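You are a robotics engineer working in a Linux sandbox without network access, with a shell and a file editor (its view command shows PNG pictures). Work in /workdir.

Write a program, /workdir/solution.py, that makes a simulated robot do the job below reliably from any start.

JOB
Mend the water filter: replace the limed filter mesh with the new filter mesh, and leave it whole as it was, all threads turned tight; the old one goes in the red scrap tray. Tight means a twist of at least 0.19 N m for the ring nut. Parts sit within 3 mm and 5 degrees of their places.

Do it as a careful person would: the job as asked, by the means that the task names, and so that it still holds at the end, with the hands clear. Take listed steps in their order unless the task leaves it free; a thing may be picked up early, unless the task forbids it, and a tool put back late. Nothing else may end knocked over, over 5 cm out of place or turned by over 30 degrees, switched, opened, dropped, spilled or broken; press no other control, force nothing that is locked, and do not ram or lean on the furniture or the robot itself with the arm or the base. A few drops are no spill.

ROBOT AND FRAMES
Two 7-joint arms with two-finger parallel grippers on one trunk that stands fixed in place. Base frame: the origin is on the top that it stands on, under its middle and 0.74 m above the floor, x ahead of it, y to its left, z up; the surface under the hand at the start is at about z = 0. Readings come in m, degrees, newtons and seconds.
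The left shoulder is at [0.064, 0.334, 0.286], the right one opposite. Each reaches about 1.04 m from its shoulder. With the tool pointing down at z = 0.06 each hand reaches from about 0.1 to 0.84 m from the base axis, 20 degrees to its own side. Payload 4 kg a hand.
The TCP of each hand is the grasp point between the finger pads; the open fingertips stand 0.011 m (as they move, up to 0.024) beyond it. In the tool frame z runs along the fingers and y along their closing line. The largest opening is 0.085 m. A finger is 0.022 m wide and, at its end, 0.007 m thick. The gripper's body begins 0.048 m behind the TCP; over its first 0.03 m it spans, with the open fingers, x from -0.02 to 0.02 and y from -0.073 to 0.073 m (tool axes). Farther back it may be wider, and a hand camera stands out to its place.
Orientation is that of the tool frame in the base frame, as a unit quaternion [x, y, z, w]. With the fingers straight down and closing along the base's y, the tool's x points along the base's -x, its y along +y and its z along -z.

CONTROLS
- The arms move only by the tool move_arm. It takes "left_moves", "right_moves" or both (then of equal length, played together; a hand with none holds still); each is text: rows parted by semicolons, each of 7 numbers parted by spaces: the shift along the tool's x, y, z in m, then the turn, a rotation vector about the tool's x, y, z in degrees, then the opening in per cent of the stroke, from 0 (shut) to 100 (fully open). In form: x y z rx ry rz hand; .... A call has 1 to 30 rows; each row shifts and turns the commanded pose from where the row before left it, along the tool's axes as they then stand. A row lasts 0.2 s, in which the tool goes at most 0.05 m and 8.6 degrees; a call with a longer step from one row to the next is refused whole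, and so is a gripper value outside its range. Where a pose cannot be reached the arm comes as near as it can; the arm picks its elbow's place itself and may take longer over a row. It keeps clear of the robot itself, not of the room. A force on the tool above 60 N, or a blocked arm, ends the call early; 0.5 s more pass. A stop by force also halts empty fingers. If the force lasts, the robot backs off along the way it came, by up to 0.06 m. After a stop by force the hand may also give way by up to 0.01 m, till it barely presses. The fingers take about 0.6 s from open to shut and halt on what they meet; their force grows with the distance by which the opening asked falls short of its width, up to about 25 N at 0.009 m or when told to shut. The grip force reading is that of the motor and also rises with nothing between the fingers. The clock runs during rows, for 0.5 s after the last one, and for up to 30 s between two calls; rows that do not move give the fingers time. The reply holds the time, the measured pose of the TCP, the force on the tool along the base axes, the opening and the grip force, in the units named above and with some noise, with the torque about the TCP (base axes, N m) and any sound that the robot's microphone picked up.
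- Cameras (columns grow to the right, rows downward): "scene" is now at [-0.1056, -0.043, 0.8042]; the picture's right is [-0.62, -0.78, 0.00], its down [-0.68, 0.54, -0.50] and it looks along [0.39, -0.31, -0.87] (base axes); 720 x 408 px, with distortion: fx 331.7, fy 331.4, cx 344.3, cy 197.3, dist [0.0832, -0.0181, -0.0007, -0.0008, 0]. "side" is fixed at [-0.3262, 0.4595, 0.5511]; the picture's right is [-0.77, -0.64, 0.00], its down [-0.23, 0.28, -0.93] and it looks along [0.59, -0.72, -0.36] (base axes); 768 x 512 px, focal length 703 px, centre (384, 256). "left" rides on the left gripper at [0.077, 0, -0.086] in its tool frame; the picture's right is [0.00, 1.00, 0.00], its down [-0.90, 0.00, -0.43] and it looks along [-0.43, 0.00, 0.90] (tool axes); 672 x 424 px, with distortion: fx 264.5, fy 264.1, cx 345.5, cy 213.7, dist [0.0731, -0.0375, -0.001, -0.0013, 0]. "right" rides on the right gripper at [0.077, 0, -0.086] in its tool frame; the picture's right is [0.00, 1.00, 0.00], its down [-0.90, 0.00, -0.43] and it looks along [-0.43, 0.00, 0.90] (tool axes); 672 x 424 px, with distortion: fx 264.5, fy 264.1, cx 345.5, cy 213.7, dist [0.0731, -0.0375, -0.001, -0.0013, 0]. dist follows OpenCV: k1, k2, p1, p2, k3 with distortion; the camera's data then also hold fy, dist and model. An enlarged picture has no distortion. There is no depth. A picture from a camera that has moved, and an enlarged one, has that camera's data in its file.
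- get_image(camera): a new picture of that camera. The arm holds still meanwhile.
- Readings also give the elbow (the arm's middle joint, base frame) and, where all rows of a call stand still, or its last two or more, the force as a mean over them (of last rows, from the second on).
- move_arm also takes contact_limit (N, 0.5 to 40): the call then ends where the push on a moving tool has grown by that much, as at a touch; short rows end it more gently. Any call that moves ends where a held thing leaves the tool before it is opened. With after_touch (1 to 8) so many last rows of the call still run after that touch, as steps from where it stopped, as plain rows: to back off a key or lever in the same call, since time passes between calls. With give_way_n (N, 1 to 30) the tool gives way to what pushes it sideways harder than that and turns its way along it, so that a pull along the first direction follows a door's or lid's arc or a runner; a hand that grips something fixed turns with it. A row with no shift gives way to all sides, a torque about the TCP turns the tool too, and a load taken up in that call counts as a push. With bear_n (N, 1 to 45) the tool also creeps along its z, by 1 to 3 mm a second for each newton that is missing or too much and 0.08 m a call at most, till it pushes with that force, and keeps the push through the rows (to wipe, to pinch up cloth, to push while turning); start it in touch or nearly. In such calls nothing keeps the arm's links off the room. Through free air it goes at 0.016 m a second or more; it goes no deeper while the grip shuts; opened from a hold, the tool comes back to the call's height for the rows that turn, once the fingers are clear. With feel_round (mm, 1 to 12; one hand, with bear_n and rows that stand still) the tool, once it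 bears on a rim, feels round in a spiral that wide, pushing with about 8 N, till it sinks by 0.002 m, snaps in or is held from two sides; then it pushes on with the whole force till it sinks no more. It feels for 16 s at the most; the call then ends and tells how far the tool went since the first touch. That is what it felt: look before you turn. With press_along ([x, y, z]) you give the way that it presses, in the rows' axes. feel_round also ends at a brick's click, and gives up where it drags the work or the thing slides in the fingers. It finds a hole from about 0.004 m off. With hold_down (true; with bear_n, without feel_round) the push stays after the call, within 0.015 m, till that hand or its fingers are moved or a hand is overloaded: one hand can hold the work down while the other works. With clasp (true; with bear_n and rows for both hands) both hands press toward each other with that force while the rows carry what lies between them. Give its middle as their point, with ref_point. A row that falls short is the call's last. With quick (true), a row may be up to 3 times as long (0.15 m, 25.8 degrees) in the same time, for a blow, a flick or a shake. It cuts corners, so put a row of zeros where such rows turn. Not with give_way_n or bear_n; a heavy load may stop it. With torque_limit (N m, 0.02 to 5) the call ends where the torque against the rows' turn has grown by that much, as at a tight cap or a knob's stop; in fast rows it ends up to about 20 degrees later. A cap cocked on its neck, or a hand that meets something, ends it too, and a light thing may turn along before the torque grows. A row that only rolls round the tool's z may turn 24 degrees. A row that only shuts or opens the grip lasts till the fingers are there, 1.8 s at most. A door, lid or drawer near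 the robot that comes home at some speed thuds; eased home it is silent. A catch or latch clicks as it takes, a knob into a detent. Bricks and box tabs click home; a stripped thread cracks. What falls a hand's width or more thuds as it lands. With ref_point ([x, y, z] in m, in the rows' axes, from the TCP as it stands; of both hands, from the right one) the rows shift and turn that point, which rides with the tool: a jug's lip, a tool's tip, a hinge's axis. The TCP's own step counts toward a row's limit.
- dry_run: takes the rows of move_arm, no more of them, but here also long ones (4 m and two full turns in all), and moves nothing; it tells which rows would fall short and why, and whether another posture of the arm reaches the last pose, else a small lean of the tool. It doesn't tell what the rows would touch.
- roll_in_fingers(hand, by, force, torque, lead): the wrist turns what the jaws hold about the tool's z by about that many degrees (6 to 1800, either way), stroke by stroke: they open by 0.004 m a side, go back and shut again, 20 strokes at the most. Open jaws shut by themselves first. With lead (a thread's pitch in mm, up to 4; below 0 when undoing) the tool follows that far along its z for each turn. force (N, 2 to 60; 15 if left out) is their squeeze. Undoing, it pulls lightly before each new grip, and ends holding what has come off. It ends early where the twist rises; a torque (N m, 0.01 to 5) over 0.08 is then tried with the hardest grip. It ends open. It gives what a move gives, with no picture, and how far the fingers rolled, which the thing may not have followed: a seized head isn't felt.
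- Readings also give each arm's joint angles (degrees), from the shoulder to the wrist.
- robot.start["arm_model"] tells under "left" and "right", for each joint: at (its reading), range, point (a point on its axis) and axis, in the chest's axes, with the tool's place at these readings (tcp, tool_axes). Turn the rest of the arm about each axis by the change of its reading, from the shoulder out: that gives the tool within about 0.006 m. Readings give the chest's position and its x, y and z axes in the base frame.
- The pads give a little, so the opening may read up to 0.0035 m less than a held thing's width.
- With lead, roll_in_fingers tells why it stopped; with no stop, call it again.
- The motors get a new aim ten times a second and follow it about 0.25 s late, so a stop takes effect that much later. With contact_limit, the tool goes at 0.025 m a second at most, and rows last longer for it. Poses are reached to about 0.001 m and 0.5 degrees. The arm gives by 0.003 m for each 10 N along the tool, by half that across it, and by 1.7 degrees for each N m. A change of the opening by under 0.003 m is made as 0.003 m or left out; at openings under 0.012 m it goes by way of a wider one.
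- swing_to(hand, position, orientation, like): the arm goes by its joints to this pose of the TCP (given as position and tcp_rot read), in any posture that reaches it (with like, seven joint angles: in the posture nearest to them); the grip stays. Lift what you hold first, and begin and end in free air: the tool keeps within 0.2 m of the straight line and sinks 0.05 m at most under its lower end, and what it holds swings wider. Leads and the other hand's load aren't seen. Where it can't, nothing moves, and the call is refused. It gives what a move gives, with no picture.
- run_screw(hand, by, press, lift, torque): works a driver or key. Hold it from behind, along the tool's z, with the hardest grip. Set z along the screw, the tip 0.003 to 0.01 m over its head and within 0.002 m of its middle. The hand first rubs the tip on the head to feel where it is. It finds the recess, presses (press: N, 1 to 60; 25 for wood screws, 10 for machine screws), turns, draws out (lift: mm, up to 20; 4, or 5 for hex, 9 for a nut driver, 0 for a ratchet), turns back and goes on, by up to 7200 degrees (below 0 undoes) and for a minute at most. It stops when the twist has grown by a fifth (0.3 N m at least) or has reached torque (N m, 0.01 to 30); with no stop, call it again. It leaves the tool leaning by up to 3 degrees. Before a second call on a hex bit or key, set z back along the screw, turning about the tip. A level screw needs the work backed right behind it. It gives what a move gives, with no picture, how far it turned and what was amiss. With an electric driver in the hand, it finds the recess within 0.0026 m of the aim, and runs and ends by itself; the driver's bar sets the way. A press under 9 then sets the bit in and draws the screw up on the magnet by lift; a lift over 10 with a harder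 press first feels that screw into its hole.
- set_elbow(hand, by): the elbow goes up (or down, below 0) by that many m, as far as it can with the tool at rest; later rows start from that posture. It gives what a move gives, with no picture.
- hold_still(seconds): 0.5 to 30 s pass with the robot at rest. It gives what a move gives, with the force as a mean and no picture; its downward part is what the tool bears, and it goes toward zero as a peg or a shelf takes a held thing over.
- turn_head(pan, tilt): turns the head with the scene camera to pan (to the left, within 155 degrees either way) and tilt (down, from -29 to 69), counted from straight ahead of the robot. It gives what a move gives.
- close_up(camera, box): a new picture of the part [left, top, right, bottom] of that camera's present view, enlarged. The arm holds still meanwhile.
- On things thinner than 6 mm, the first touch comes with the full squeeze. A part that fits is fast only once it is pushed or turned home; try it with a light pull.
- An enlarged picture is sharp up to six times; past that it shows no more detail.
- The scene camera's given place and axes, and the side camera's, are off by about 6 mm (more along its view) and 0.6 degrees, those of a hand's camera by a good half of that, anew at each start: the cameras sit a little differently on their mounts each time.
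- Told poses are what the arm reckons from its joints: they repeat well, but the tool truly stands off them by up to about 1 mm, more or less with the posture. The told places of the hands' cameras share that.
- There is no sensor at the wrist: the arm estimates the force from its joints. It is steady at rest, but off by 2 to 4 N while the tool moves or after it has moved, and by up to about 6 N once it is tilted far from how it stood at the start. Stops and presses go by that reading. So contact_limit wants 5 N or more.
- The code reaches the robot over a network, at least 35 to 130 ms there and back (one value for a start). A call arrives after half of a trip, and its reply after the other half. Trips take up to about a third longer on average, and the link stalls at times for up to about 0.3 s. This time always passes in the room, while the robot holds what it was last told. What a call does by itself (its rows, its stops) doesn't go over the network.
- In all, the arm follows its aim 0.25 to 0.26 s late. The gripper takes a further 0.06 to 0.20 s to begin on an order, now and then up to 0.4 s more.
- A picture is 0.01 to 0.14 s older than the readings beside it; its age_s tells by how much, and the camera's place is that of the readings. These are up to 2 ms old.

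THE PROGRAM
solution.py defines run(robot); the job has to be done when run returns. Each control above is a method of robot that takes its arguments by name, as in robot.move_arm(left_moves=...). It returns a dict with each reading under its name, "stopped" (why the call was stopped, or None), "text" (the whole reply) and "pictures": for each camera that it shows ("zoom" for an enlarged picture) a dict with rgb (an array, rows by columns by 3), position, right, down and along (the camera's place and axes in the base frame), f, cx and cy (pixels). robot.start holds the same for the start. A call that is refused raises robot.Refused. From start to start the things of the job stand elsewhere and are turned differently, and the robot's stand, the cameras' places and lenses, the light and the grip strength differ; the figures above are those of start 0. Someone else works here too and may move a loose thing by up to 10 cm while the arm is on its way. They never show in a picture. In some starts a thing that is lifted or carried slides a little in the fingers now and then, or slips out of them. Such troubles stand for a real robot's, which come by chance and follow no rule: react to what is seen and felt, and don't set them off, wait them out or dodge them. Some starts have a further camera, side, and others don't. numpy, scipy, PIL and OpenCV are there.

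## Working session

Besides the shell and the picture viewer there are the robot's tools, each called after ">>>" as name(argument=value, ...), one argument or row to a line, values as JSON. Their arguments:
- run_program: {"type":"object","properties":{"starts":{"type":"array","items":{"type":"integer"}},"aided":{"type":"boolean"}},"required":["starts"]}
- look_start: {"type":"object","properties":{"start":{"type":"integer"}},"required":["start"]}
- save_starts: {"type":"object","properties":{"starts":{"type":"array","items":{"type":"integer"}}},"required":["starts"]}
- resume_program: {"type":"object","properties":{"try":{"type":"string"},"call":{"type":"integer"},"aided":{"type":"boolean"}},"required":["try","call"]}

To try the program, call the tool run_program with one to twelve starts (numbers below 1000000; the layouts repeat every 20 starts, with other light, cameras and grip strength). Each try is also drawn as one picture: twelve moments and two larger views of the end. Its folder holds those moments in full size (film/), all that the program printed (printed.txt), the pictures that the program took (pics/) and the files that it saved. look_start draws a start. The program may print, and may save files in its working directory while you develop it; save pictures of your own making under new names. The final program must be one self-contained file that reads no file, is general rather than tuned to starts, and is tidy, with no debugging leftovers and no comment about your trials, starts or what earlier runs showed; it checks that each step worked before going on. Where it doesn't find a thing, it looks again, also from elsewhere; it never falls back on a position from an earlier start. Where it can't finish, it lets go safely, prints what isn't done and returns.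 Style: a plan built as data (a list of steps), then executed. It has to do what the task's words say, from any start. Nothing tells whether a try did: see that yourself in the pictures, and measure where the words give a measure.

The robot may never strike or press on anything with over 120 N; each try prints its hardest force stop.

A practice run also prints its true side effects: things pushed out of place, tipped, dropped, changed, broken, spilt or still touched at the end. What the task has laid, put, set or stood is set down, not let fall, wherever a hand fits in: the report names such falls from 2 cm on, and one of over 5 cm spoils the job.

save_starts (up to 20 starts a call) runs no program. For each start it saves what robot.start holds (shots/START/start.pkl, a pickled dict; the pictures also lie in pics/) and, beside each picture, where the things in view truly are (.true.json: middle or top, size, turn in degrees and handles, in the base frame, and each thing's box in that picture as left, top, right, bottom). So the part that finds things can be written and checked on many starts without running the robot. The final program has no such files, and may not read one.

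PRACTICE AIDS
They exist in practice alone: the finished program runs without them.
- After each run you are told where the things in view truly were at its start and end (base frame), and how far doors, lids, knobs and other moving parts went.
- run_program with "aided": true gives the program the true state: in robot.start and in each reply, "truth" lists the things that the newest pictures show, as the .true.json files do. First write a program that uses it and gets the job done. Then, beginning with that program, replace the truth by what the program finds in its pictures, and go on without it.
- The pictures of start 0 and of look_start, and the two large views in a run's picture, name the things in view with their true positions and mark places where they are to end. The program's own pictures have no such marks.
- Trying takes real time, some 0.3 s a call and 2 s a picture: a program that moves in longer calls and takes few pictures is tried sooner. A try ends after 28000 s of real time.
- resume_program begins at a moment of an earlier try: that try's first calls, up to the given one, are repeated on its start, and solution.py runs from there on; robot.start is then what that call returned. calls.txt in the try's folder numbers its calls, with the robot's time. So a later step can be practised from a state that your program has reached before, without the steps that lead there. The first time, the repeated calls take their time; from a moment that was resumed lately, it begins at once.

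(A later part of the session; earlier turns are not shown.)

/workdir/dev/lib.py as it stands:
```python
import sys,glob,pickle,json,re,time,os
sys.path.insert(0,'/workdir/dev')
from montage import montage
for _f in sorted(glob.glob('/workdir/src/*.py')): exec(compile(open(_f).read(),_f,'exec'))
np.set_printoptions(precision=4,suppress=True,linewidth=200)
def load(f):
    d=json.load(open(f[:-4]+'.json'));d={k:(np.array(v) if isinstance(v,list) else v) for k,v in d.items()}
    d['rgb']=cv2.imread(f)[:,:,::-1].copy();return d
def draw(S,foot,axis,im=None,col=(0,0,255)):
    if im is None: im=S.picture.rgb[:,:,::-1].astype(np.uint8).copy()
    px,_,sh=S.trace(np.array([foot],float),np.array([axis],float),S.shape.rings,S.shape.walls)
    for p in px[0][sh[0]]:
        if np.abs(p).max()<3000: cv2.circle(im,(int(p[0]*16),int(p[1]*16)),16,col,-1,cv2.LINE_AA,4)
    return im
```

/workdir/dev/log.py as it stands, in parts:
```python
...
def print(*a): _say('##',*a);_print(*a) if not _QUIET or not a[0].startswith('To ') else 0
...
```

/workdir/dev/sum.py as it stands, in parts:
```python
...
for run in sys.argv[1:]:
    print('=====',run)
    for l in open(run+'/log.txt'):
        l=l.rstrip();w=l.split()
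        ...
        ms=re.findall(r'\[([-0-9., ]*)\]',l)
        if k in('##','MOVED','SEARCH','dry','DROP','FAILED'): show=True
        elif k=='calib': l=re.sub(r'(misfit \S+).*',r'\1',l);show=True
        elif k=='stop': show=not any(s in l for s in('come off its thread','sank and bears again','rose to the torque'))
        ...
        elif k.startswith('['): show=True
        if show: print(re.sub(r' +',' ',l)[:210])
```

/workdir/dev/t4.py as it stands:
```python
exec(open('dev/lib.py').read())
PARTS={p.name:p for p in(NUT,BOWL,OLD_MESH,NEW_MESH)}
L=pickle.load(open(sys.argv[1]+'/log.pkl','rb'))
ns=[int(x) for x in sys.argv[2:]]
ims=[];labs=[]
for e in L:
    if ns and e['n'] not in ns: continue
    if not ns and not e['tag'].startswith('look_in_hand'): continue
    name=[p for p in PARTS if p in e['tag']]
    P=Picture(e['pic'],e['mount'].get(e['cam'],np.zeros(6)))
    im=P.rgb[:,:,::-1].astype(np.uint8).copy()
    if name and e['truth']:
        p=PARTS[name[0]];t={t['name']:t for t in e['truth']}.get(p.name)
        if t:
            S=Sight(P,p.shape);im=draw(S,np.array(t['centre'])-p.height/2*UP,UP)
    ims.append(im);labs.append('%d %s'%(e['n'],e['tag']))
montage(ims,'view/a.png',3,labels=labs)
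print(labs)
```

```bash
cd /workdir && python3 dev/sum.py runs/018_* | cut -c1-220 | head -150
```

```text
===== runs/018_start10
 24 47 calib right 5 [0.9 1.2 2. ] [-0.1 0.2 0. ] [350.5 84.8 60. ] misfit 0.34
 102 254 look l new filter mesh [884. 178. 0.] shift [-17.9 7.5 0. ] err [2.8 0.7 0. ] tilt 0/0 [0.98, 0.25] cpu 3
 102 254 ## To fit the new mesh: the new filter mesh is not quite where it was thought to be; going on from there.
 106 260 look l new filter mesh [884. 178. 0.] shift [ 0.6 0.7 -0. ] err [3.4 1.4 0. ] tilt 0/0 [0.97, 0.2] cpu 3
 114 277 dry left hand would fall short: row 11, 12, 13, 14, 15, 16, 17, 18, 19, 20, 21, 22, 23, 24, 25, 26, 27, 28, 29, 30 (row 11: joint 1 at its end (1 is at the shoulder); short by 0.012 m and 0.0 degrees; 
 115 277 dry left hand would fall short: row 12, 13, 14, 15, 16, 17, 18, 19, 20, 22, 23, 25, 27, 29 (row 12: joint 1 at its end (1 is at the shoulder); short by 0.013 m and 0.0 degrees; another posture of the a
 116 277 dry left hand would fall short: row 12, 13, 14, 15, 16, 17, 18, 20, 21, 23, 25, 27 (row 12: joint 1 at its end (1 is at the shoulder); short by 0.013 m and 0.0 degrees; another posture of the arm reach
 117 277 dry left hand would fall short: row 12, 13, 14, 15, 16, 17, 18, 19, 20, 21, 22, 23, 25, 27, 29 (row 12: joint 1 at its end (1 is at the shoulder); short by 0.013 m and 0.0 degrees; another posture of t
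 118 277 dry left hand would fall short: row 12, 13, 14, 15, 16, 17, 18, 19, 20, 21, 22, 23, 24, 26, 28 (row 12: joint 1 at its end (1 is at the shoulder); short by 0.013 m and 0.0 degrees; another posture of t
 119 277 dry left hand would fall short: row 12, 13, 14, 15, 16, 17, 18, 19, 20, 21, 22, 23, 24, 26, 28 (row 12: joint 1 at its end (1 is at the shoulder); short by 0.013 m and 0.0 degrees; another posture of t
 120 277 dry left hand would fall short: row 12, 13, 14, 15, 16, 17, 18, 19, 20, 21, 22, 23, 24, 25, 26, 27, 28 (row 12: joint 1 at its end (1 is at the shoulder); short by 0.013 m and 0.0 degrees; another post
 122 278 dry left hand would fall short: row 22, 23, 24, 25, 26, 27, 28, 29, 30 (row 22: joint 1 at its end (1 is at the shoulder); short by 0.012 m and 2.0 degrees; another posture of the arm reaches the last 
 123 278 dry left hand would fall short: row 23, 24, 25, 26, 27, 28, 29 (row 23: joint 1 at its end (1 is at the shoulder); short by 0.02 m and 3.0 degrees; another posture of the arm reaches the last pose)
 124 278 dry left hand would fall short: row 23, 24, 25, 26, 27, 28, 29 (row 23: joint 1 at its end (1 is at the shoulder); short by 0.02 m and 3.0 degrees; another posture of the arm reaches the last pose)
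 125 278 dry left hand would fall short: row 23, 24, 25, 26, 27, 28, 29 (row 23: joint 1 at its end (1 is at the shoulder); short by 0.02 m and 3.0 degrees; another posture of the arm reaches the last pose)
 126 278 dry left hand would fall short: row 23, 24, 25, 26, 27, 28, 29 (row 23: joint 1 at its end (1 is at the shoulder); short by 0.02 m and 3.0 degrees; another posture of the arm reaches the last pose)
 127 278 dry left hand would fall short: row 23, 24, 25, 26, 27, 28, 29 (row 23: joint 1 at its end (1 is at the shoulder); short by 0.02 m and 3.0 degrees; another posture of the arm reaches the last pose)
 128 278 dry left hand would fall short: row 23, 24, 25, 26, 27, 28, 29 (row 23: joint 1 at its end (1 is at the shoulder); short by 0.02 m and 3.0 degrees; another posture of the arm reaches the last pose)
 130 280 dry left hand would fall short: row 11, 12, 13, 14, 15, 16, 17, 18, 19, 20, 21, 22, 23, 24, 25, 26, 27, 28, 29, 30 (row 11: joint 1 at its end (1 is at the shoulder); short by 0.01 m and 0.0 degrees; a
 131 280 dry left hand would fall short: row 11, 12, 13, 14, 15, 16, 17, 18, 19, 20, 21, 22, 23, 24, 26, 28 (row 11: joint 1 at its end (1 is at the shoulder); short by 0.009 m and 0.0 degrees; another posture 
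 132 280 dry left hand would fall short: row 11, 12, 13, 14, 15, 16, 17, 18, 19, 20, 21, 22, 23, 24, 25, 27 (row 11: joint 1 at its end (1 is at the shoulder); short by 0.009 m and 0.0 degrees; another posture 
 133 280 dry left hand would fall short: row 11, 12, 13, 14, 15, 16, 17, 18, 19, 20, 21, 22, 23, 24, 26, 28 (row 11: joint 1 at its end (1 is at the shoulder); short by 0.009 m and 0.0 degrees; another posture 
 134 280 dry left hand would fall short: row 11, 12, 13, 14, 15, 16, 17, 18, 19, 20, 21, 22, 23, 24, 25, 27, 29 (row 11: joint 1 at its end (1 is at the shoulder); short by 0.009 m and 0.0 degrees; another post
 135 280 dry left hand would fall short: row 11, 12, 13, 14, 15, 16, 17, 18, 19, 20, 21, 22, 23, 24, 25, 26, 27, 29 (row 11: joint 1 at its end (1 is at the shoulder); short by 0.009 m and 0.0 degrees; another 
 136 280 dry left hand would fall short: row 11, 12, 13, 14, 15, 16, 17, 18, 19, 20, 21, 22, 23, 25, 27, 29 (row 11: joint 1 at its end (1 is at the shoulder); short by 0.009 m and 0.0 degrees; another posture 
 138 281 dry left hand would fall short: row 22, 23, 24, 25, 26, 27, 28, 29, 30 (row 22: joint 1 at its end (1 is at the shoulder); short by 0.005 m and 1.0 degrees; another posture of the arm reaches the last 
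 139 281 dry left hand would fall short: row 23, 24, 25, 26, 27, 28, 29 (row 23: joint 1 at its end (1 is at the shoulder); short by 0.008 m and 1.0 degrees; another posture of the arm reaches the last pose)
 140 281 dry left hand would fall short: row 23, 24, 25, 26, 27, 28, 29 (row 23: joint 1 at its end (1 is at the shoulder); short by 0.008 m and 1.0 degrees; another posture of the arm reaches the last pose)
 141 281 dry left hand would fall short: row 23, 24, 25, 26, 27, 28, 29 (row 23: joint 1 at its end (1 is at the shoulder); short by 0.008 m and 1.0 degrees; another posture of the arm reaches the last pose)
 142 281 dry left hand would fall short: row 23, 24, 25, 26, 27, 28, 29 (row 23: joint 1 at its end (1 is at the shoulder); short by 0.008 m and 1.0 degrees; another posture of the arm reaches the last pose)
 143 281 dry left hand would fall short: row 23, 24, 25, 26, 27, 28, 29 (row 23: joint 1 at its end (1 is at the shoulder); short by 0.008 m and 1.0 degrees; another posture of the arm reaches the last pose)
 144 281 dry left hand would fall short: row 23, 24, 25, 26, 27, 28, 29 (row 23: joint 1 at its end (1 is at the shoulder); short by 0.008 m and 1.0 degrees; another posture of the arm reaches the last pose)
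 146 283 dry left hand would fall short: row 12, 13, 14, 15, 16, 17, 18, 19, 20, 21, 23, 25 (row 12: joint 1 at its end (1 is at the shoulder); short by 0.016 m and 0.0 degrees; another posture of the arm reach
 147 283 dry left hand would fall short: row 3, 4, 5, 6, 7, 8, 9, 10, 15, 16, 17, 18, 19, 20, 21, 22, 24, 25, 27 (row 3: joint 1 at its end (1 is at the shoulder); short by 0.025 m and 4.0 degrees; another post
 148 283 dry left hand would fall short: row 12, 13, 14, 15, 16, 17, 18, 19, 20, 21, 23 (row 12: joint 1 at its end (1 is at the shoulder); short by 0.013 m and 0.0 degrees; another posture of the arm reaches t
 149 283 dry left hand would fall short: row 3, 4, 5, 6, 25, 26, 27 (row 3: joint 1 at its end (1 is at the shoulder); short by 0.018 m and 2.0 degrees; another posture of the arm reaches the last pose)
 150 283 dry left hand would fall short: row 18, 19, 20, 21, 22, 23, 24, 25, 26, 27, 28, 29 (row 18: joint 1 at its end (1 is at the shoulder); short by 0.011 m and 0.0 degrees; another posture of the arm reach
 151 283 dry left hand would fall short: row 16, 17, 18, 19, 20, 21, 22, 23, 24, 25, 26, 27 (row 16: joint 1 at its end (1 is at the shoulder); short by 0.013 m and 0.0 degrees; another posture of the arm reach
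 152 283 dry left hand would fall short: row 10, 11, 12, 13, 14, 15, 16, 17, 18, 19, 20, 22, 23, 24 (row 10: joint 1 at its end (1 is at the shoulder); short by 0.004 m and 0.0 degrees; another posture of the a
 154 284 dry left hand would fall short: row 27 (row 27: joint 1 at its end (1 is at the shoulder); short by 0.011 m and 0.0 degrees; another posture of the arm reaches the last pose)
 155 284 dry left hand would fall short: row 26 (row 26: joint 1 at its end (1 is at the shoulder); short by 0.008 m and 2.0 degrees; another posture of the arm reaches the last pose)
 156 284 dry left hand would fall short: row 3, 4, 5, 6 (row 3: joint 1 at its end (1 is at the shoulder); short by 0.02 m and 1.0 degrees; another posture of the arm reaches the last pose)
 157 284 dry left hand would fall short: row 29 (row 29: joint 1 at its end (1 is at the shoulder); short by 0.01 m and 1.0 degrees; another posture of the arm reaches the last pose)
 170 307 dry left hand would fall short: row 6, 7, 8, 9, 10, 11, 12, 13 (row 6: joint 1 at its end (1 is at the shoulder); short by 0.004 m and 6.0 degrees; another posture of the arm reaches the last pose)
 171 307 dry left hand would fall short: row 7, 8, 9, 10, 11, 12, 13, 14, 16, 17 (row 7: joint 1 at its end (1 is at the shoulder); short by 0.003 m and 6.0 degrees; another posture of the arm reaches the last 
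 172 307 dry left hand would fall short: row 8, 9, 10, 11, 12, 13, 14, 15, 17, 18, 19 (row 8: joint 1 at its end (1 is at the shoulder); short by 0.002 m and 4.0 degrees; another posture of the arm reaches the 
 173 307 dry left hand would fall short: row 9, 10, 11, 12, 13, 14, 15, 16, 18, 19, 20, 21 (row 9: joint 1 at its end (1 is at the shoulder); short by 0.002 m and 3.0 degrees; another posture of the arm reaches
 174 307 dry left hand would fall short: row 11, 12, 13, 14, 15, 16, 17, 19, 20, 21, 22, 23 (row 11: joint 1 at its end (1 is at the shoulder); short by 0.004 m and 6.0 degrees; another posture of the arm reach
 175 307 dry left hand would fall short: row 4, 5, 6, 7, 8, 9, 10, 11 (row 4: joint 1 at its end (1 is at the shoulder); short by 0.004 m and 6.0 degrees; another posture of the arm reaches the last pose)
 176 307 dry left hand would fall short: row 4, 5, 6, 7, 8, 9, 10, 11 (row 4: joint 1 at its end (1 is at the shoulder); short by 0.004 m and 6.0 degrees; another posture of the arm reaches the last pose)
 178 308 dry left hand would fall short: row 6, 7, 8, 9, 10, 11, 12, 13, 14, 15 (row 6: joint 1 at its end (1 is at the shoulder); short by 0.002 m and 5.0 degrees; another posture of the arm reaches the last p
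 179 308 dry left hand would fall short: row 7, 8, 9, 10, 11, 12, 13, 14, 15, 16, 18, 19 (row 7: joint 1 at its end (1 is at the shoulder); short by 0.002 m and 3.0 degrees; another posture of the arm reaches t
 180 308 dry left hand would fall short: row 9, 10, 11, 12, 13, 14, 15, 16, 17, 19, 20, 21 (row 9: joint 1 at its end (1 is at the shoulder); short by 0.003 m and 6.0 degrees; another posture of the arm reaches
 181 308 dry left hand would fall short: row 10, 11, 12, 13, 14, 15, 16, 17, 18, 20, 21, 22, 23 (row 10: joint 1 at its end (1 is at the shoulder); short by 0.003 m and 6.0 degrees; another posture of the arm r
 182 308 dry left hand would fall short: row 11, 12, 13, 14, 15, 16, 17, 18, 19, 21, 22, 23, 24, 25 (row 11: joint 1 at its end (1 is at the shoulder); short by 0.003 m and 7.0 degrees; another posture of the a
 183 308 dry left hand would fall short: row 4, 5, 6, 7, 8, 9, 10, 11, 12, 13 (row 4: joint 1 at its end (1 is at the shoulder); short by 0.003 m and 5.0 degrees; another posture of the arm reaches the last pos
 184 308 dry left hand would fall short: row 4, 5, 6, 7, 8, 9, 10, 11, 12, 13 (row 4: joint 1 at its end (1 is at the shoulder); short by 0.003 m and 5.0 degrees; another posture of the arm reaches the last pos
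 186 309 dry left hand would fall short: row 6, 7, 8, 9, 10, 11, 12, 13, 14, 15, 16, 17 (row 6: joint 1 at its end (1 is at the shoulder); short by 0.002 m and 4.0 degrees; another posture of the arm reaches th
 187 309 dry left hand would fall short: row 8, 9, 10, 11, 12, 13, 14, 15, 16, 17, 18, 20, 21 (row 8: joint 1 at its end (1 is at the shoulder); short by 0.003 m and 6.0 degrees; another posture of the arm reac
 188 309 dry left hand would fall short: row 9, 10, 11, 12, 13, 14, 15, 16, 17, 18, 19, 21, 22, 23 (row 9: joint 1 at its end (1 is at the shoulder); short by 0.003 m and 7.0 degrees; another posture of the arm
 189 309 dry left hand would fall short: row 10, 11, 12, 13, 14, 15, 16, 17, 18, 19, 20, 22, 23, 24, 25 (row 10: joint 1 at its end (1 is at the shoulder); short by 0.002 m and 6.0 degrees; another posture of t
 190 309 dry left hand would fall short: row 11, 12, 13, 14, 15, 16, 17, 18, 19, 20, 21, 23, 24, 25, 26, 27 (row 11: joint 1 at its end (1 is at the shoulder); short by 0.002 m and 5.0 degrees; another posture 
 191 309 dry left hand would fall short: row 4, 5, 6, 7, 8, 9, 10, 11, 12, 13, 14, 15 (row 4: joint 1 at its end (1 is at the shoulder); short by 0.002 m and 4.0 degrees; another posture of the arm reaches the 
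 192 309 dry left hand would fall short: row 4, 5, 6, 7, 8, 9, 10, 11, 12, 13, 14, 15 (row 4: joint 1 at its end (1 is at the shoulder); short by 0.002 m and 4.0 degrees; another posture of the arm reaches the 
 194 311 dry left hand would fall short: row 7, 8, 9, 10, 11, 12, 13, 14, 15, 16, 17, 18, 19 (row 7: joint 1 at its end (1 is at the shoulder); short by 0.002 m and 6.0 degrees; another posture of the arm reach
 195 311 dry left hand would fall short: row 8, 9, 10, 11, 12, 13, 14, 15, 16, 17, 18, 19, 20, 22, 23 (row 8: joint 1 at its end (1 is at the shoulder); short by 0.004 m and 7.0 degrees; another posture of the 
 196 311 dry left hand would fall short: row 9, 10, 11, 12, 13, 14, 15, 16, 17, 18, 19, 20, 21, 23, 24, 25 (row 9: joint 1 at its end (1 is at the shoulder); short by 0.002 m and 6.0 degrees; another posture of
 197 311 dry left hand would fall short: row 10, 11, 12, 13, 14, 15, 16, 17, 18, 19, 20, 21, 22, 24, 25, 26, 27 (row 10: joint 1 at its end (1 is at the shoulder); short by 0.002 m and 3.0 degrees; another post
 198 311 dry left hand would fall short: row 12, 13, 14, 15, 16, 17, 18, 19, 20, 21, 22, 23, 25, 26, 27, 28, 29 (row 12: joint 1 at its end (1 is at the shoulder); short by 0.002 m and 6.0 degrees; another post
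 199 311 dry left hand would fall short: row 4, 5, 6, 7, 8, 9, 10, 11, 12, 13, 14, 15, 16, 17 (row 4: joint 1 at its end (1 is at the shoulder); short by 0.001 m and 3.0 degrees; another posture of the arm reac
 200 311 dry left hand would fall short: row 4, 5, 6, 7, 8, 9, 10, 11, 12, 13, 14, 15, 16, 17 (row 4: joint 1 at its end (1 is at the shoulder); short by 0.001 m and 3.0 degrees; another posture of the arm reac
 202 312 dry left hand would fall short: row 6, 7, 8, 9, 10 (row 6: joint 1 at its end (1 is at the shoulder); short by 0.002 m and 3.0 degrees; another posture of the arm reaches the last pose)
 203 312 dry left hand would fall short: row 8, 9, 10, 11, 13, 14 (row 8: joint 1 at its end (1 is at the shoulder); short by 0.004 m and 6.0 degrees; another posture of the arm reaches the last pose)
 204 312 dry left hand would fall short: row 9, 10, 11, 12, 14, 15, 16 (row 9: joint 1 at its end (1 is at the shoulder); short by 0.003 m and 6.0 degrees; another posture of the arm reaches the last pose)
 205 312 dry left hand would fall short: row 10, 11, 12, 13, 15, 16, 17, 18 (row 10: joint 1 at its end (1 is at the shoulder); short by 0.003 m and 4.0 degrees; another posture of the arm reaches the last pose
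 206 312 dry left hand would fall short: row 12, 13, 14, 16, 17, 18, 19, 20 (row 12: joint 1 at its end (1 is at the shoulder); short by 0.004 m and 6.0 degrees; another posture of the arm reaches the last pose
 207 312 dry left hand would fall short: row 4, 5, 6, 7, 8 (row 4: joint 1 at its end (1 is at the shoulder); short by 0.003 m and 3.0 degrees; another posture of the arm reaches the last pose)
 208 312 dry left hand would fall short: row 4, 5, 6, 7, 8 (row 4: joint 1 at its end (1 is at the shoulder); short by 0.003 m and 3.0 degrees; another posture of the arm reaches the last pose)
 210 313 dry left hand would fall short: row 6, 7, 8 (row 6: joint 1 at its end (1 is at the shoulder); short by 0.004 m and 5.0 degrees; another posture of the arm reaches the last pose)
 211 313 dry left hand would fall short: row 7, 8, 9, 11, 12 (row 7: joint 1 at its end (1 is at the shoulder); short by 0.003 m and 4.0 degrees; another posture of the arm reaches the last pose)
 212 313 dry left hand would fall short: row 9, 10, 12, 13, 14 (row 9: joint 1 at its end (1 is at the shoulder); short by 0.004 m and 6.0 degrees; another posture of the arm reaches the last pose)
 213 313 dry left hand would fall short: row 10, 11, 13, 14, 15, 16 (row 10: joint 1 at its end (1 is at the shoulder); short by 0.004 m and 6.0 degrees; another posture of the arm reaches the last pose)
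 214 313 dry left hand would fall short: row 11, 12, 14, 15, 16, 17, 18 (row 11: joint 1 at its end (1 is at the shoulder); short by 0.004 m and 6.0 degrees; another posture of the arm reaches the last pose)
 215 313 dry left hand would fall short: row 4, 5, 6 (row 4: joint 1 at its end (1 is at the shoulder); short by 0.004 m and 5.0 degrees; another posture of the arm reaches the last pose)
 216 313 dry left hand would fall short: row 4, 5, 6 (row 4: joint 1 at its end (1 is at the shoulder); short by 0.004 m and 5.0 degrees; another posture of the arm reaches the last pose)
 218 314 dry left hand would fall short: row 6, 7, 8, 9, 10, 11, 12, 13 (row 6: joint 1 at its end (1 is at the shoulder); short by 0.004 m and 6.0 degrees; another posture of the arm reaches the last pose)
 219 314 dry left hand would fall short: row 7, 8, 9, 10, 11, 12, 13, 14, 16, 17 (row 7: joint 1 at its end (1 is at the shoulder); short by 0.003 m and 6.0 degrees; another posture of the arm reaches the last 
 220 314 dry left hand would fall short: row 8, 9, 10, 11, 12, 13, 14, 15, 17, 18, 19 (row 8: joint 1 at its end (1 is at the shoulder); short by 0.002 m and 4.0 degrees; another posture of the arm reaches the 
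 221 314 dry left hand would fall short: row 9, 10, 11, 12, 13, 14, 15, 16, 18, 19, 20, 21 (row 9: joint 1 at its end (1 is at the shoulder); short by 0.002 m and 3.0 degrees; another posture of the arm reaches
 222 314 dry left hand would fall short: row 11, 12, 13, 14, 15, 16, 17, 19, 20, 21, 22, 23 (row 11: joint 1 at its end (1 is at the shoulder); short by 0.003 m and 6.0 degrees; another posture of the arm reach
 223 314 dry left hand would fall short: row 4, 5, 6, 7, 8, 9, 10, 11 (row 4: joint 1 at its end (1 is at the shoulder); short by 0.004 m and 6.0 degrees; another posture of the arm reaches the last pose)
 224 314 dry left hand would fall short: row 4, 5, 6, 7, 8, 9, 10, 11 (row 4: joint 1 at its end (1 is at the shoulder); short by 0.004 m and 6.0 degrees; another posture of the arm reaches the last pose)
 226 316 dry left hand would fall short: row 6, 7, 8, 9, 10, 11, 12, 13, 14, 15 (row 6: joint 1 at its end (1 is at the shoulder); short by 0.002 m and 5.0 degrees; another posture of the arm reaches the last p
 227 316 dry left hand would fall short: row 7, 8, 9, 10, 11, 12, 13, 14, 15, 16, 18, 19 (row 7: joint 1 at its end (1 is at the shoulder); short by 0.002 m and 3.0 degrees; another posture of the arm reaches t
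 228 316 dry left hand would fall short: row 9, 10, 11, 12, 13, 14, 15, 16, 17, 19, 20, 21 (row 9: joint 1 at its end (1 is at the shoulder); short by 0.003 m and 6.0 degrees; another posture of the arm reaches
 229 316 dry left hand would fall short: row 10, 11, 12, 13, 14, 15, 16, 17, 18, 20, 21, 22, 23 (row 10: joint 1 at its end (1 is at the shoulder); short by 0.003 m and 6.0 degrees; another posture of the arm r
 230 316 dry left hand would fall short: row 11, 12, 13, 14, 15, 16, 17, 18, 19, 21, 22, 23, 24, 25 (row 11: joint 1 at its end (1 is at the shoulder); short by 0.003 m and 7.0 degrees; another posture of the a
 231 316 dry left hand would fall short: row 4, 5, 6, 7, 8, 9, 10, 11, 12, 13 (row 4: joint 1 at its end (1 is at the shoulder); short by 0.003 m and 5.0 degrees; another posture of the arm reaches the last pos
 232 316 dry left hand would fall short: row 4, 5, 6, 7, 8, 9, 10, 11, 12, 13 (row 4: joint 1 at its end (1 is at the shoulder); short by 0.003 m and 5.0 degrees; another posture of the arm reaches the last pos
 234 317 dry left hand would fall short: row 6, 7, 8, 9, 10, 11, 12, 13, 14, 15, 16, 17 (row 6: joint 1 at its end (1 is at the shoulder); short by 0.002 m and 4.0 degrees; another posture of the arm reaches th
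 235 317 dry left hand would fall short: row 8, 9, 10, 11, 12, 13, 14, 15, 16, 17, 18, 20, 21 (row 8: joint 1 at its end (1 is at the shoulder); short by 0.003 m and 6.0 degrees; another posture of the arm reac
 236 317 dry left hand would fall short: row 9, 10, 11, 12, 13, 14, 15, 16, 17, 18, 19, 21, 22, 23 (row 9: joint 1 at its end (1 is at the shoulder); short by 0.003 m and 7.0 degrees; another posture of the arm
 237 317 dry left hand would fall short: row 10, 11, 12, 13, 14, 15, 16, 17, 18, 19, 20, 22, 23, 24, 25 (row 10: joint 1 at its end (1 is at the shoulder); short by 0.002 m and 6.0 degrees; another posture of t
 238 317 dry left hand would fall short: row 11, 12, 13, 14, 15, 16, 17, 18, 19, 20, 21, 23, 24, 25, 26, 27 (row 11: joint 1 at its end (1 is at the shoulder); short by 0.002 m and 5.0 degrees; another posture 
 239 317 dry left hand would fall short: row 4, 5, 6, 7, 8, 9, 10, 11, 12, 13, 14, 15 (row 4: joint 1 at its end (1 is at the shoulder); short by 0.002 m and 4.0 degrees; another posture of the arm reaches the 
 240 317 dry left hand would fall short: row 4, 5, 6, 7, 8, 9, 10, 11, 12, 13, 14, 15 (row 4: joint 1 at its end (1 is at the shoulder); short by 0.002 m and 4.0 degrees; another posture of the arm reaches the 
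 242 318 dry left hand would fall short: row 7, 8, 9, 10, 11, 12, 13, 14, 15, 16, 17, 18, 19 (row 7: joint 1 at its end (1 is at the shoulder); short by 0.002 m and 6.0 degrees; another posture of the arm reach
 243 318 dry left hand would fall short: row 8, 9, 10, 11, 12, 13, 14, 15, 16, 17, 18, 19, 20, 22, 23 (row 8: joint 1 at its end (1 is at the shoulder); short by 0.004 m and 7.0 degrees; another posture of the 
 244 318 dry left hand would fall short: row 9, 10, 11, 12, 13, 14, 15, 16, 17, 18, 19, 20, 21, 23, 24, 25 (row 9: joint 1 at its end (1 is at the shoulder); short by 0.002 m and 6.0 degrees; another posture of
 245 318 dry left hand would fall short: row 10, 11, 12, 13, 14, 15, 16, 17, 18, 19, 20, 21, 22, 24, 25, 26, 27 (row 10: joint 1 at its end (1 is at the shoulder); short by 0.002 m and 3.0 degrees; another post
 246 318 dry left hand would fall short: row 12, 13, 14, 15, 16, 17, 18, 19, 20, 21, 22, 23, 25, 26, 27, 28, 29 (row 12: joint 1 at its end (1 is at the shoulder); short by 0.002 m and 6.0 degrees; another post
 247 318 dry left hand would fall short: row 4, 5, 6, 7, 8, 9, 10, 11, 12, 13, 14, 15, 16, 17 (row 4: joint 1 at its end (1 is at the shoulder); short by 0.001 m and 3.0 degrees; another posture of the arm reac
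 248 318 dry left hand would fall short: row 4, 5, 6, 7, 8, 9, 10, 11, 12, 13, 14, 15, 16, 17 (row 4: joint 1 at its end (1 is at the shoulder); short by 0.001 m and 3.0 degrees; another posture of the arm reac
 250 320 dry left hand would fall short: row 6, 7, 8, 9, 10 (row 6: joint 1 at its end (1 is at the shoulder); short by 0.002 m and 3.0 degrees; another posture of the arm reaches the last pose)
 251 320 dry left hand would fall short: row 8, 9, 10, 11, 13, 14 (row 8: joint 1 at its end (1 is at the shoulder); short by 0.004 m and 6.0 degrees; another posture of the arm reaches the last pose)
 252 320 dry left hand would fall short: row 9, 10, 11, 12, 14, 15, 16 (row 9: joint 1 at its end (1 is at the shoulder); short by 0.003 m and 6.0 degrees; another posture of the arm reaches the last pose)
 253 320 dry left hand would fall short: row 10, 11, 12, 13, 15, 16, 17, 18 (row 10: joint 1 at its end (1 is at the shoulder); short by 0.003 m and 4.0 degrees; another posture of the arm reaches the last pose
 254 320 dry left hand would fall short: row 12, 13, 14, 16, 17, 18, 19, 20 (row 12: joint 1 at its end (1 is at the shoulder); short by 0.004 m and 6.0 degrees; another posture of the arm reaches the last pose
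 255 320 dry left hand would fall short: row 4, 5, 6, 7, 8 (row 4: joint 1 at its end (1 is at the shoulder); short by 0.003 m and 3.0 degrees; another posture of the arm reaches the last pose)
 256 320 dry left hand would fall short: row 4, 5, 6, 7, 8 (row 4: joint 1 at its end (1 is at the shoulder); short by 0.003 m and 3.0 degrees; another posture of the arm reaches the last pose)
 258 321 dry left hand would fall short: row 6, 7, 8 (row 6: joint 1 at its end (1 is at the shoulder); short by 0.004 m and 5.0 degrees; another posture of the arm reaches the last pose)
 259 321 dry left hand would fall short: row 7, 8, 9, 11, 12 (row 7: joint 1 at its end (1 is at the shoulder); short by 0.003 m and 4.0 degrees; another posture of the arm reaches the last pose)
 260 321 dry left hand would fall short: row 9, 10, 12, 13, 14 (row 9: joint 1 at its end (1 is at the shoulder); short by 0.004 m and 6.0 degrees; another posture of the arm reaches the last pose)
 261 321 dry left hand would fall short: row 10, 11, 13, 14, 15, 16 (row 10: joint 1 at its end (1 is at the shoulder); short by 0.004 m and 6.0 degrees; another posture of the arm reaches the last pose)
 262 321 dry left hand would fall short: row 11, 12, 14, 15, 16, 17, 18 (row 11: joint 1 at its end (1 is at the shoulder); short by 0.004 m and 6.0 degrees; another posture of the arm reaches the last pose)
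 263 321 dry left hand would fall short: row 4, 5, 6 (row 4: joint 1 at its end (1 is at the shoulder); short by 0.004 m and 5.0 degrees; another posture of the arm reaches the last pose)
 264 321 dry left hand would fall short: row 4, 5, 6 (row 4: joint 1 at its end (1 is at the shoulder); short by 0.004 m and 5.0 degrees; another posture of the arm reaches the last pose)
 269 330 ## Stopped: no hand can get to the new filter mesh. Not done: fit the new mesh; fit the bowl; put the ring nut on; tighten the ring nut; draw the hands clear.
===== runs/018_start18
 24 48 calib left 5 [ 1.9 -2.6 4.6] [ 0.2 -0.2 -0.1] [214. -49.9 60.1] misfit 0.45
 97 244 look l new filter mesh [ 60. 243. 0.] shift [-15.6 -0.3 0. ] err [-0.5 1.4 0. ] tilt 0/0 [0.83, 0.39] cpu 3
 97 244 ## To fit the new mesh: the new filter mesh is not quite where it was thought to be; going on from there.
 185 466 ['fingers rolled: 122.0'] [0, -60]
 192 481 ## The filter is mended.
===== runs/018_start21
 23 49 calib left 5 [ 0.3 -0.8 -1.6] [ 0.3 -0.1 -0.1] [215.5 -99.7 60. ] misfit 0.38
 34 140 ['fingers rolled: -190.0'] [0, 0]
 94 246 look l new filter mesh [244. 177. 0.] shift [ -6.1 -14.9 0. ] err [0.9 0.5 0. ] tilt 0/0 [0.85, 0.34] cpu 3
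 94 246 ## To fit the new mesh: the new filter mesh is not quite where it was thought to be; going on from there.
 109 281 dry left hand would fall short: row 11, 12, 13, 14, 15 (row 11: joint 1 at its end (1 is at the shoulder); short by 0.012 m and 3.0 degrees; another posture of the arm reaches the last pose)
 110 281 dry left hand would fall short: row 13, 14, 15, 16, 18, 19 (row 13: joint 1 at its end (1 is at the shoulder); short by 0.025 m and 5.0 degrees; another posture of the arm reaches the last pose)
 111 281 dry left hand would fall short: row 15, 16, 17, 18, 20, 21, 22 (row 15: joint 1 at its end (1 is at the shoulder); short by 0.015 m and 3.0 degrees; another posture of the arm reaches the last pose)
 112 281 dry left hand would fall short: row 16, 17, 18, 19, 21, 22, 23, 24 (row 16: joint 1 at its end (1 is at the shoulder); short by 0.003 m and 1.0 degrees; another posture of the arm reaches the last pose
 132 314 SEARCH filter bowl [ 328. -201. 33.] err [2.7 0.9 0. ] tilt 0/0 [0.59, 0.48, 0.45] cpu 6
 132 314 FAILED look_at [0.59, 0.48, 0.45] [([0.325, -0.202, 0.033], 0)]
 132 314 ## To fit the bowl: the filter bowl was not where it should be; going on from there.
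 182 471 ['fingers rolled: 115.0'] [0, -59]
 190 487 ## The filter is mended.
===== runs/018_start22
```

```bash
cd /workdir && python3 - <<'E'
s=open('dev/sum.py').read()
s=s.replace("    print('=====',run)\n","    print('=====',run);dry=[]\n")
s=s.replace("        if k in('##','MOVED','SEARCH','dry','DROP','FAILED'): show=True\n","        if k=='dry': dry.append(l);continue\n        if dry: print(' '.join(dry[0].split()[:4]),'x%d'%len(dry),set(re.findall(r'\\(row \\d+: ([^;(]*)',' '.join(dry))));dry=[]\n        if k in('##','MOVED','SEARCH','DROP','FAILED'): show=True\n")
s=s.replace("        if show: print(re.sub(r' +',' ',l)[:210])","        if show: print(re.sub(r' +',' ',l).replace('; going on from there.','').replace('filter ','')[:190])")
open('dev/sum.py','w').write(s)
E
python3 dev/sum.py runs/018_start22 runs/018_start37 runs/018_start4
```

```text
===== runs/018_start22
 24 51 calib left 5 [-1.1 -2.6 -0.3] [-0.3 0. 0. ] [ 215.2 -200.1 60. ] misfit 0.37
 34 141 ['fingers rolled: -190.0'] [0, 0]
 155 412 ['fingers rolled: 107.0'] [0, -61]
 163 429 ## The is mended.
===== runs/018_start37
 23 46 calib left 5 [ 1.6 0.1 -0.9] [-0. 0.3 -0. ] [214.6 -49.9 60. ] misfit 0.40
 64 191 stop move_arm stopped in row 14 (left hand): the held thing left the tool; the commanded pose is now the measured one
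 64 191 ['heard: thud']
 78 222 SEARCH bowl [364. 122. 20.] err [-0.4 -8.4 0.2] tilt 94/95 [0.22, 0.23, 0.33, 0.09, 0.24, 0.25, 0.38, 0.0, 0.33, 0.33, 0.57] cpu 23
 78 222 ## To lift off the bowl and put it aside: the bowl slipped out of the fingers
 136 328 hand bowl [-31.2 0. 1.9] slid [-0. 0. -1.] lean 94.8 err [-0.2 0.7 -0.2] tilt 95/95 [0.33, 0.33]
 158 366 hand bowl [-39.6 0. 31.3] slid [-6.8 0. -1. ] lean 59.2 err [-2.3 1.2 -2.6] tilt 5/5 [0.61, 0.61]
 216 527 ['fingers rolled: 122.0'] [0, -61]
 223 541 ## The is mended.
===== runs/018_start4
 23 51 calib left 5 [ 1.6 -0.5 0.1] [ 0. -0. -0.] [ 165.1 -199.7 60. ] misfit 0.43
 37 145 ['fingers rolled: -180.0'] [0, 0]
 151 348 stop move_arm stopped in row 11 (left hand): the held thing left the tool; the commanded pose is now the measured one
 151 348 ['heard: thud']
 157 354 SEARCH ring nut [ 228. -183. 8.] err [ -2.5 1.2 -10.5] tilt 0/157 [0.74, 0.66, 0.43] cpu 5
 157 354 ## To put the ring nut on: the ring nut slipped out of the fingers
 161 364 look l ring nut [ 232. -183. 0.] shift [3.2 0.1 0. ] err [ 0.7 1.4 -10.5] tilt 0/157 [0.57, 0.51, 0.36] cpu 4
 167 377 ## To put the ring nut on: the fingers met something on the way to the ring nut
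 171 380 look l ring nut [ 229. -183. 0.] shift [-2.3 -0.1 -0. ] err [ -1.6 1.3 -10.5] tilt 0/157 [0.59, 0.48, 0.46] cpu 4
 177 394 ## To put the ring nut on: the fingers met something on the way to the ring nut
 181 396 look l ring nut [ 229. -182. 0.] shift [-0.3 0.6 0. ] err [ -2. 1.9 -10.5] tilt 0/157 [0.58, 0.51, 0.42] cpu 4
 187 410 ## To put the ring nut on: the fingers met something on the way to the ring nut
 191 412 look l ring nut [ 229. -182. 0.] shift [ 0.1 -0.3 0. ] err [ -1.8 1.6 -10.5] tilt 0/157 [0.6, 0.5, 0.37] cpu 4
 197 426 ## To put the ring nut on: the fingers met something on the way to the ring nut
 201 429 look l ring nut [ 229. -183. 0.] shift [ 0.3 -0.1 0. ] err [ -1.6 1.5 -10.5] tilt 0/157 [0.58, 0.46, 0.39] cpu 4
 207 442 ## To put the ring nut on: the fingers met something on the way to the ring nut
 211 445 look l ring nut [ 229. -183. 0.] shift [-0.5 -0.3 0. ] err [ -2.1 1.2 -10.5] tilt 0/157 [0.59, 0.52, 0.44] cpu 4
 216 457 ## To put the ring nut on: the fingers met something on the way to the ring nut
 220 460 look l ring nut [ 229. -183. 0.] shift [0.5 0.1 0. ] err [ -1.6 1.3 -10.5] tilt 0/157 [0.61, 0.52, 0.43] cpu 4
 226 473 ## To put the ring nut on: the fingers met something on the way to the ring nut
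 230 476 look l ring nut [ 229. -182. 0.] shift [-0.3 0.4 0. ] err [ -1.9 1.7 -10.5] tilt 0/157 [0.59, 0.49, 0.41] cpu 4
 236 489 ## To put the ring nut on: the fingers met something on the way to the ring nut
 240 492 look l ring nut [ 230. -182. 0.] shift [0.8 0. 0. ] err [ -1.1 1.8 -10.5] tilt 0/157 [0.6, 0.52, 0.41] cpu 4
 246 504 ## To put the ring nut on: the fingers met something on the way to the ring nut
 250 507 look l ring nut [ 229. -182. 0.] shift [-1. -0.2 -0. ] err [ -2. 1.6 -10.5] tilt 0/157 [0.61, 0.53, 0.44] cpu 4
 255 520 ## To put the ring nut on: the fingers met something on the way to the ring nut
 259 522 look l ring nut [ 229. -182. 0.] shift [-0.1 0.1 0. ] err [ -2.2 1.7 -10.5] tilt 0/157 [0.57, 0.5, 0.39] cpu 4
 265 535 ## To put the ring nut on: the fingers met something on the way to the ring nut
 269 538 look l ring nut [ 229. -182. 0.] shift [0.4 0.2 0. ] err [ -1.8 1.9 -10.5] tilt 0/157 [0.61, 0.48, 0.42] cpu 4
 275 551 ## To put the ring nut on: the fingers met something on the way to the ring nut
 279 554 look l ring nut [ 229. -182. 0.] shift [-0.1 0. 0. ] err [ -1.9 1.9 -10.5] tilt 0/157 [0.59, 0.49, 0.41] cpu 4
 285 567 ## To put the ring nut on: the fingers met something on the way to the ring nut
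 290 571 look l ring nut [ 232. -183. 0.] shift [ 2.5 -0.7 0. ] err [ 0.6 1.1 -10.5] tilt 0/157 [0.59, 0.48, 0.4] cpu 4
 296 584 ## To put the ring nut on: the fingers met something on the way to the ring nut
 299 593 ## Stopped: it went wrong too often. Not done: put the ring nut on; tighten the ring nut; draw the hands clear.
```

```bash
cd /workdir && sed -n '/^ 14[0-9] /,/^ 172 /p' runs/018_start4/log.txt | cut -c1-200; python3 - <<'E'
import pickle
L=pickle.load(open('/workdir/runs/018_start4/log.pkl','rb'))
print([(e['n'],e['tag']) for e in L if 135<e['n']<175])
E
python3 dev/t4.py runs/018_start4 144 156 160 170
```

```text
 143   329 look l ring nut [220. -21.   0.] shift [ 0.  -0.2  0. ] err [ 0.4  0.2 -0.5] tilt 0/0 [0.79, 0.33, 0.23] cpu 3
 149   342 ref  ring nut [-0.8 -0.   0.6] l tilt 15 lean 15 w 58.0 err [-0.4  0.1 -0.5] tilt 0/0 [0.78, 0.78]
 151   348 stop move_arm stopped in row 11 (left hand): the held thing left the tool; the commanded pose is now the measured one
 151   348 ['heard: thud'] 
 157   354 SEARCH ring nut [ 228. -183.    8.] err [ -2.5   1.2 -10.5] tilt 0/157 [0.74, 0.66, 0.43] cpu 5
 157   354 ## To put the ring nut on: the ring nut slipped out of the fingers; going on from there.
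 161   364 look l ring nut [ 232. -183.    0.] shift [3.2 0.1 0. ] err [  0.7   1.4 -10.5] tilt 0/157 [0.57, 0.51, 0.36] cpu 4
 164   375 touch z 0.0459
 165   376 touch z 0.0459
 167   377 ## To put the ring nut on: the fingers met something on the way to the ring nut; going on from there.
 171   380 look l ring nut [ 229. -183.    0.] shift [-2.3 -0.1 -0. ] err [ -1.6   1.3 -10.5] tilt 0/157 [0.59, 0.48, 0.46] cpu 4
 174   391 touch z 0.0468
 175   392 touch z 0.0467
 177   394 ## To put the ring nut on: the fingers met something on the way to the ring nut; going on from there.
 181   396 look l ring nut [ 229. -182.    0.] shift [-0.3  0.6  0. ] err [ -2.    1.9 -10.5] tilt 0/157 [0.58, 0.51, 0.42] cpu 4
 184   407 touch z 0.0466
 185   408 touch z 0.0466
 187   410 ## To put the ring nut on: the fingers met something on the way to the ring nut; going on from there.
 191   412 look l ring nut [ 229. -182.    0.] shift [ 0.1 -0.3  0. ] err [ -1.8   1.6 -10.5] tilt 0/157 [0.6, 0.5, 0.37] cpu 4
 194   423 touch z 0.0462
 195   424 touch z 0.0466
 197   426 ## To put the ring nut on: the fingers met something on the way to the ring nut; going on from there.
 201   429 look l ring nut [ 229. -183.    0.] shift [ 0.3 -0.1  0. ] err [ -1.6   1.5 -10.5] tilt 0/157 [0.58, 0.46, 0.39] cpu 4
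 204   439 touch z 0.0468
 205   440 touch z 0.0468
 207   442 ## To put the ring nut on: the fingers met something on the way to the ring nut; going on from there.
 211   445 look l ring nut [ 229. -183.    0.] shift [-0.5 -0.3  0. ] err [ -2.1   1.2 -10.5] tilt 0/157 [0.59, 0.52, 0.44] cpu 4
 213   454 touch z 0.0464
 214   455 touch z 0.0465
 216   457 ## To put the ring nut on: the fingers met something on the way to the ring nut; going on from there.
 220   460 look l ring nut [ 229. -183.    0.] shift [0.5 0.1 0. ] err [ -1.6   1.3 -10.5] tilt 0/157 [0.61, 0.52, 0.43] cpu 4
 223   470 touch z 0.0465
 224   471 touch z 0.0465
 226   473 ## To put the ring nut on: the fingers met something on the way to the ring nut; going on from there.
 230   476 look l ring nut [ 229. -182.    0.] shift [-0.3  0.4  0. ] err [ -1.9   1.7 -10.5] tilt 0/157 [0.59, 0.49, 0.41] cpu 4
 233   486 touch z 0.0463
 234   487 touch z 0.0464
 236   489 ## To put the ring nut on: the fingers met something on the way to the ring nut; going on from there.
 240   492 look l ring nut [ 230. -182.    0.] shift [0.8 0.  0. ] err [ -1.1   1.8 -10.5] tilt 0/157 [0.6, 0.52, 0.41] cpu 4
 243   502 touch z 0.0461
 244   503 touch z 0.0462
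 246   504 ## To put the ring nut on: the fingers met something on the way to the ring nut; going on from there.
 250   507 look l ring nut [ 229. -182.    0.] shift [-1.  -0.2 -0. ] err [ -2.    1.6 -10.5] tilt 0/157 [0.61, 0.53, 0.44] cpu 4
 252   517 touch z 0.0465
 253   518 touch z 0.0464
 255   520 ## To put the ring nut on: the fingers met something on the way to the ring nut; going on from there.
 259   522 look l ring nut [ 229. -182.    0.] shift [-0.1  0.1  0. ] err [ -2.2   1.7 -10.5] tilt 0/157 [0.57, 0.5, 0.39] cpu 4
 262   533 touch z 0.0466
 263   534 touch z 0.0466
 265   535 ## To put the ring nut on: the fingers met something on the way to the ring nut; going on from there.
 269   538 look l ring nut [ 229. -182.    0.] shift [0.4 0.2 0. ] err [ -1.8   1.9 -10.5] tilt 0/157 [0.61, 0.48, 0.42] cpu 4
 272   548 touch z 0.0463
 273   550 touch z 0.0466
 275   551 ## To put the ring nut on: the fingers met something on the way to the ring nut; going on from there.
 279   554 look l ring nut [ 229. -182.    0.] shift [-0.1  0.   0. ] err [ -1.9   1.9 -10.5] tilt 0/157 [0.59, 0.49, 0.41] cpu 4
 282   564 touch z 0.0465
 283   566 touch z 0.0465
 285   567 ## To put the ring nut on: the fingers met something on the way to the ring nut; going on from there.
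 290   571 look l ring nut [ 232. -183.    0.] shift [ 2.5 -0.7  0. ] err [  0.6   1.1 -10.5] tilt 0/157 [0.59, 0.48, 0.4] cpu 4
 293   581 touch z 0.0461
 294   582 touch z 0.0462
 296   584 ## To put the ring nut on: the fingers met something on the way to the ring nut; going on from there.
 299   593 ## Stopped: it went wrong too often. Not done: put the ring nut on; tighten the ring nut; draw the hands clear.
 299   593 cpu 104.681429289
[(138, 'look_at filter bowl'), (142, 'look_at ring nut'), (148, 'see_in_hand ring nut'), (156, 'search ring nut'), (160, 'look_at ring nut'), (170, 'look_at ring nut')]
['156 search ring nut', '160 look_at ring nut', '170 look_at ring nut']
```

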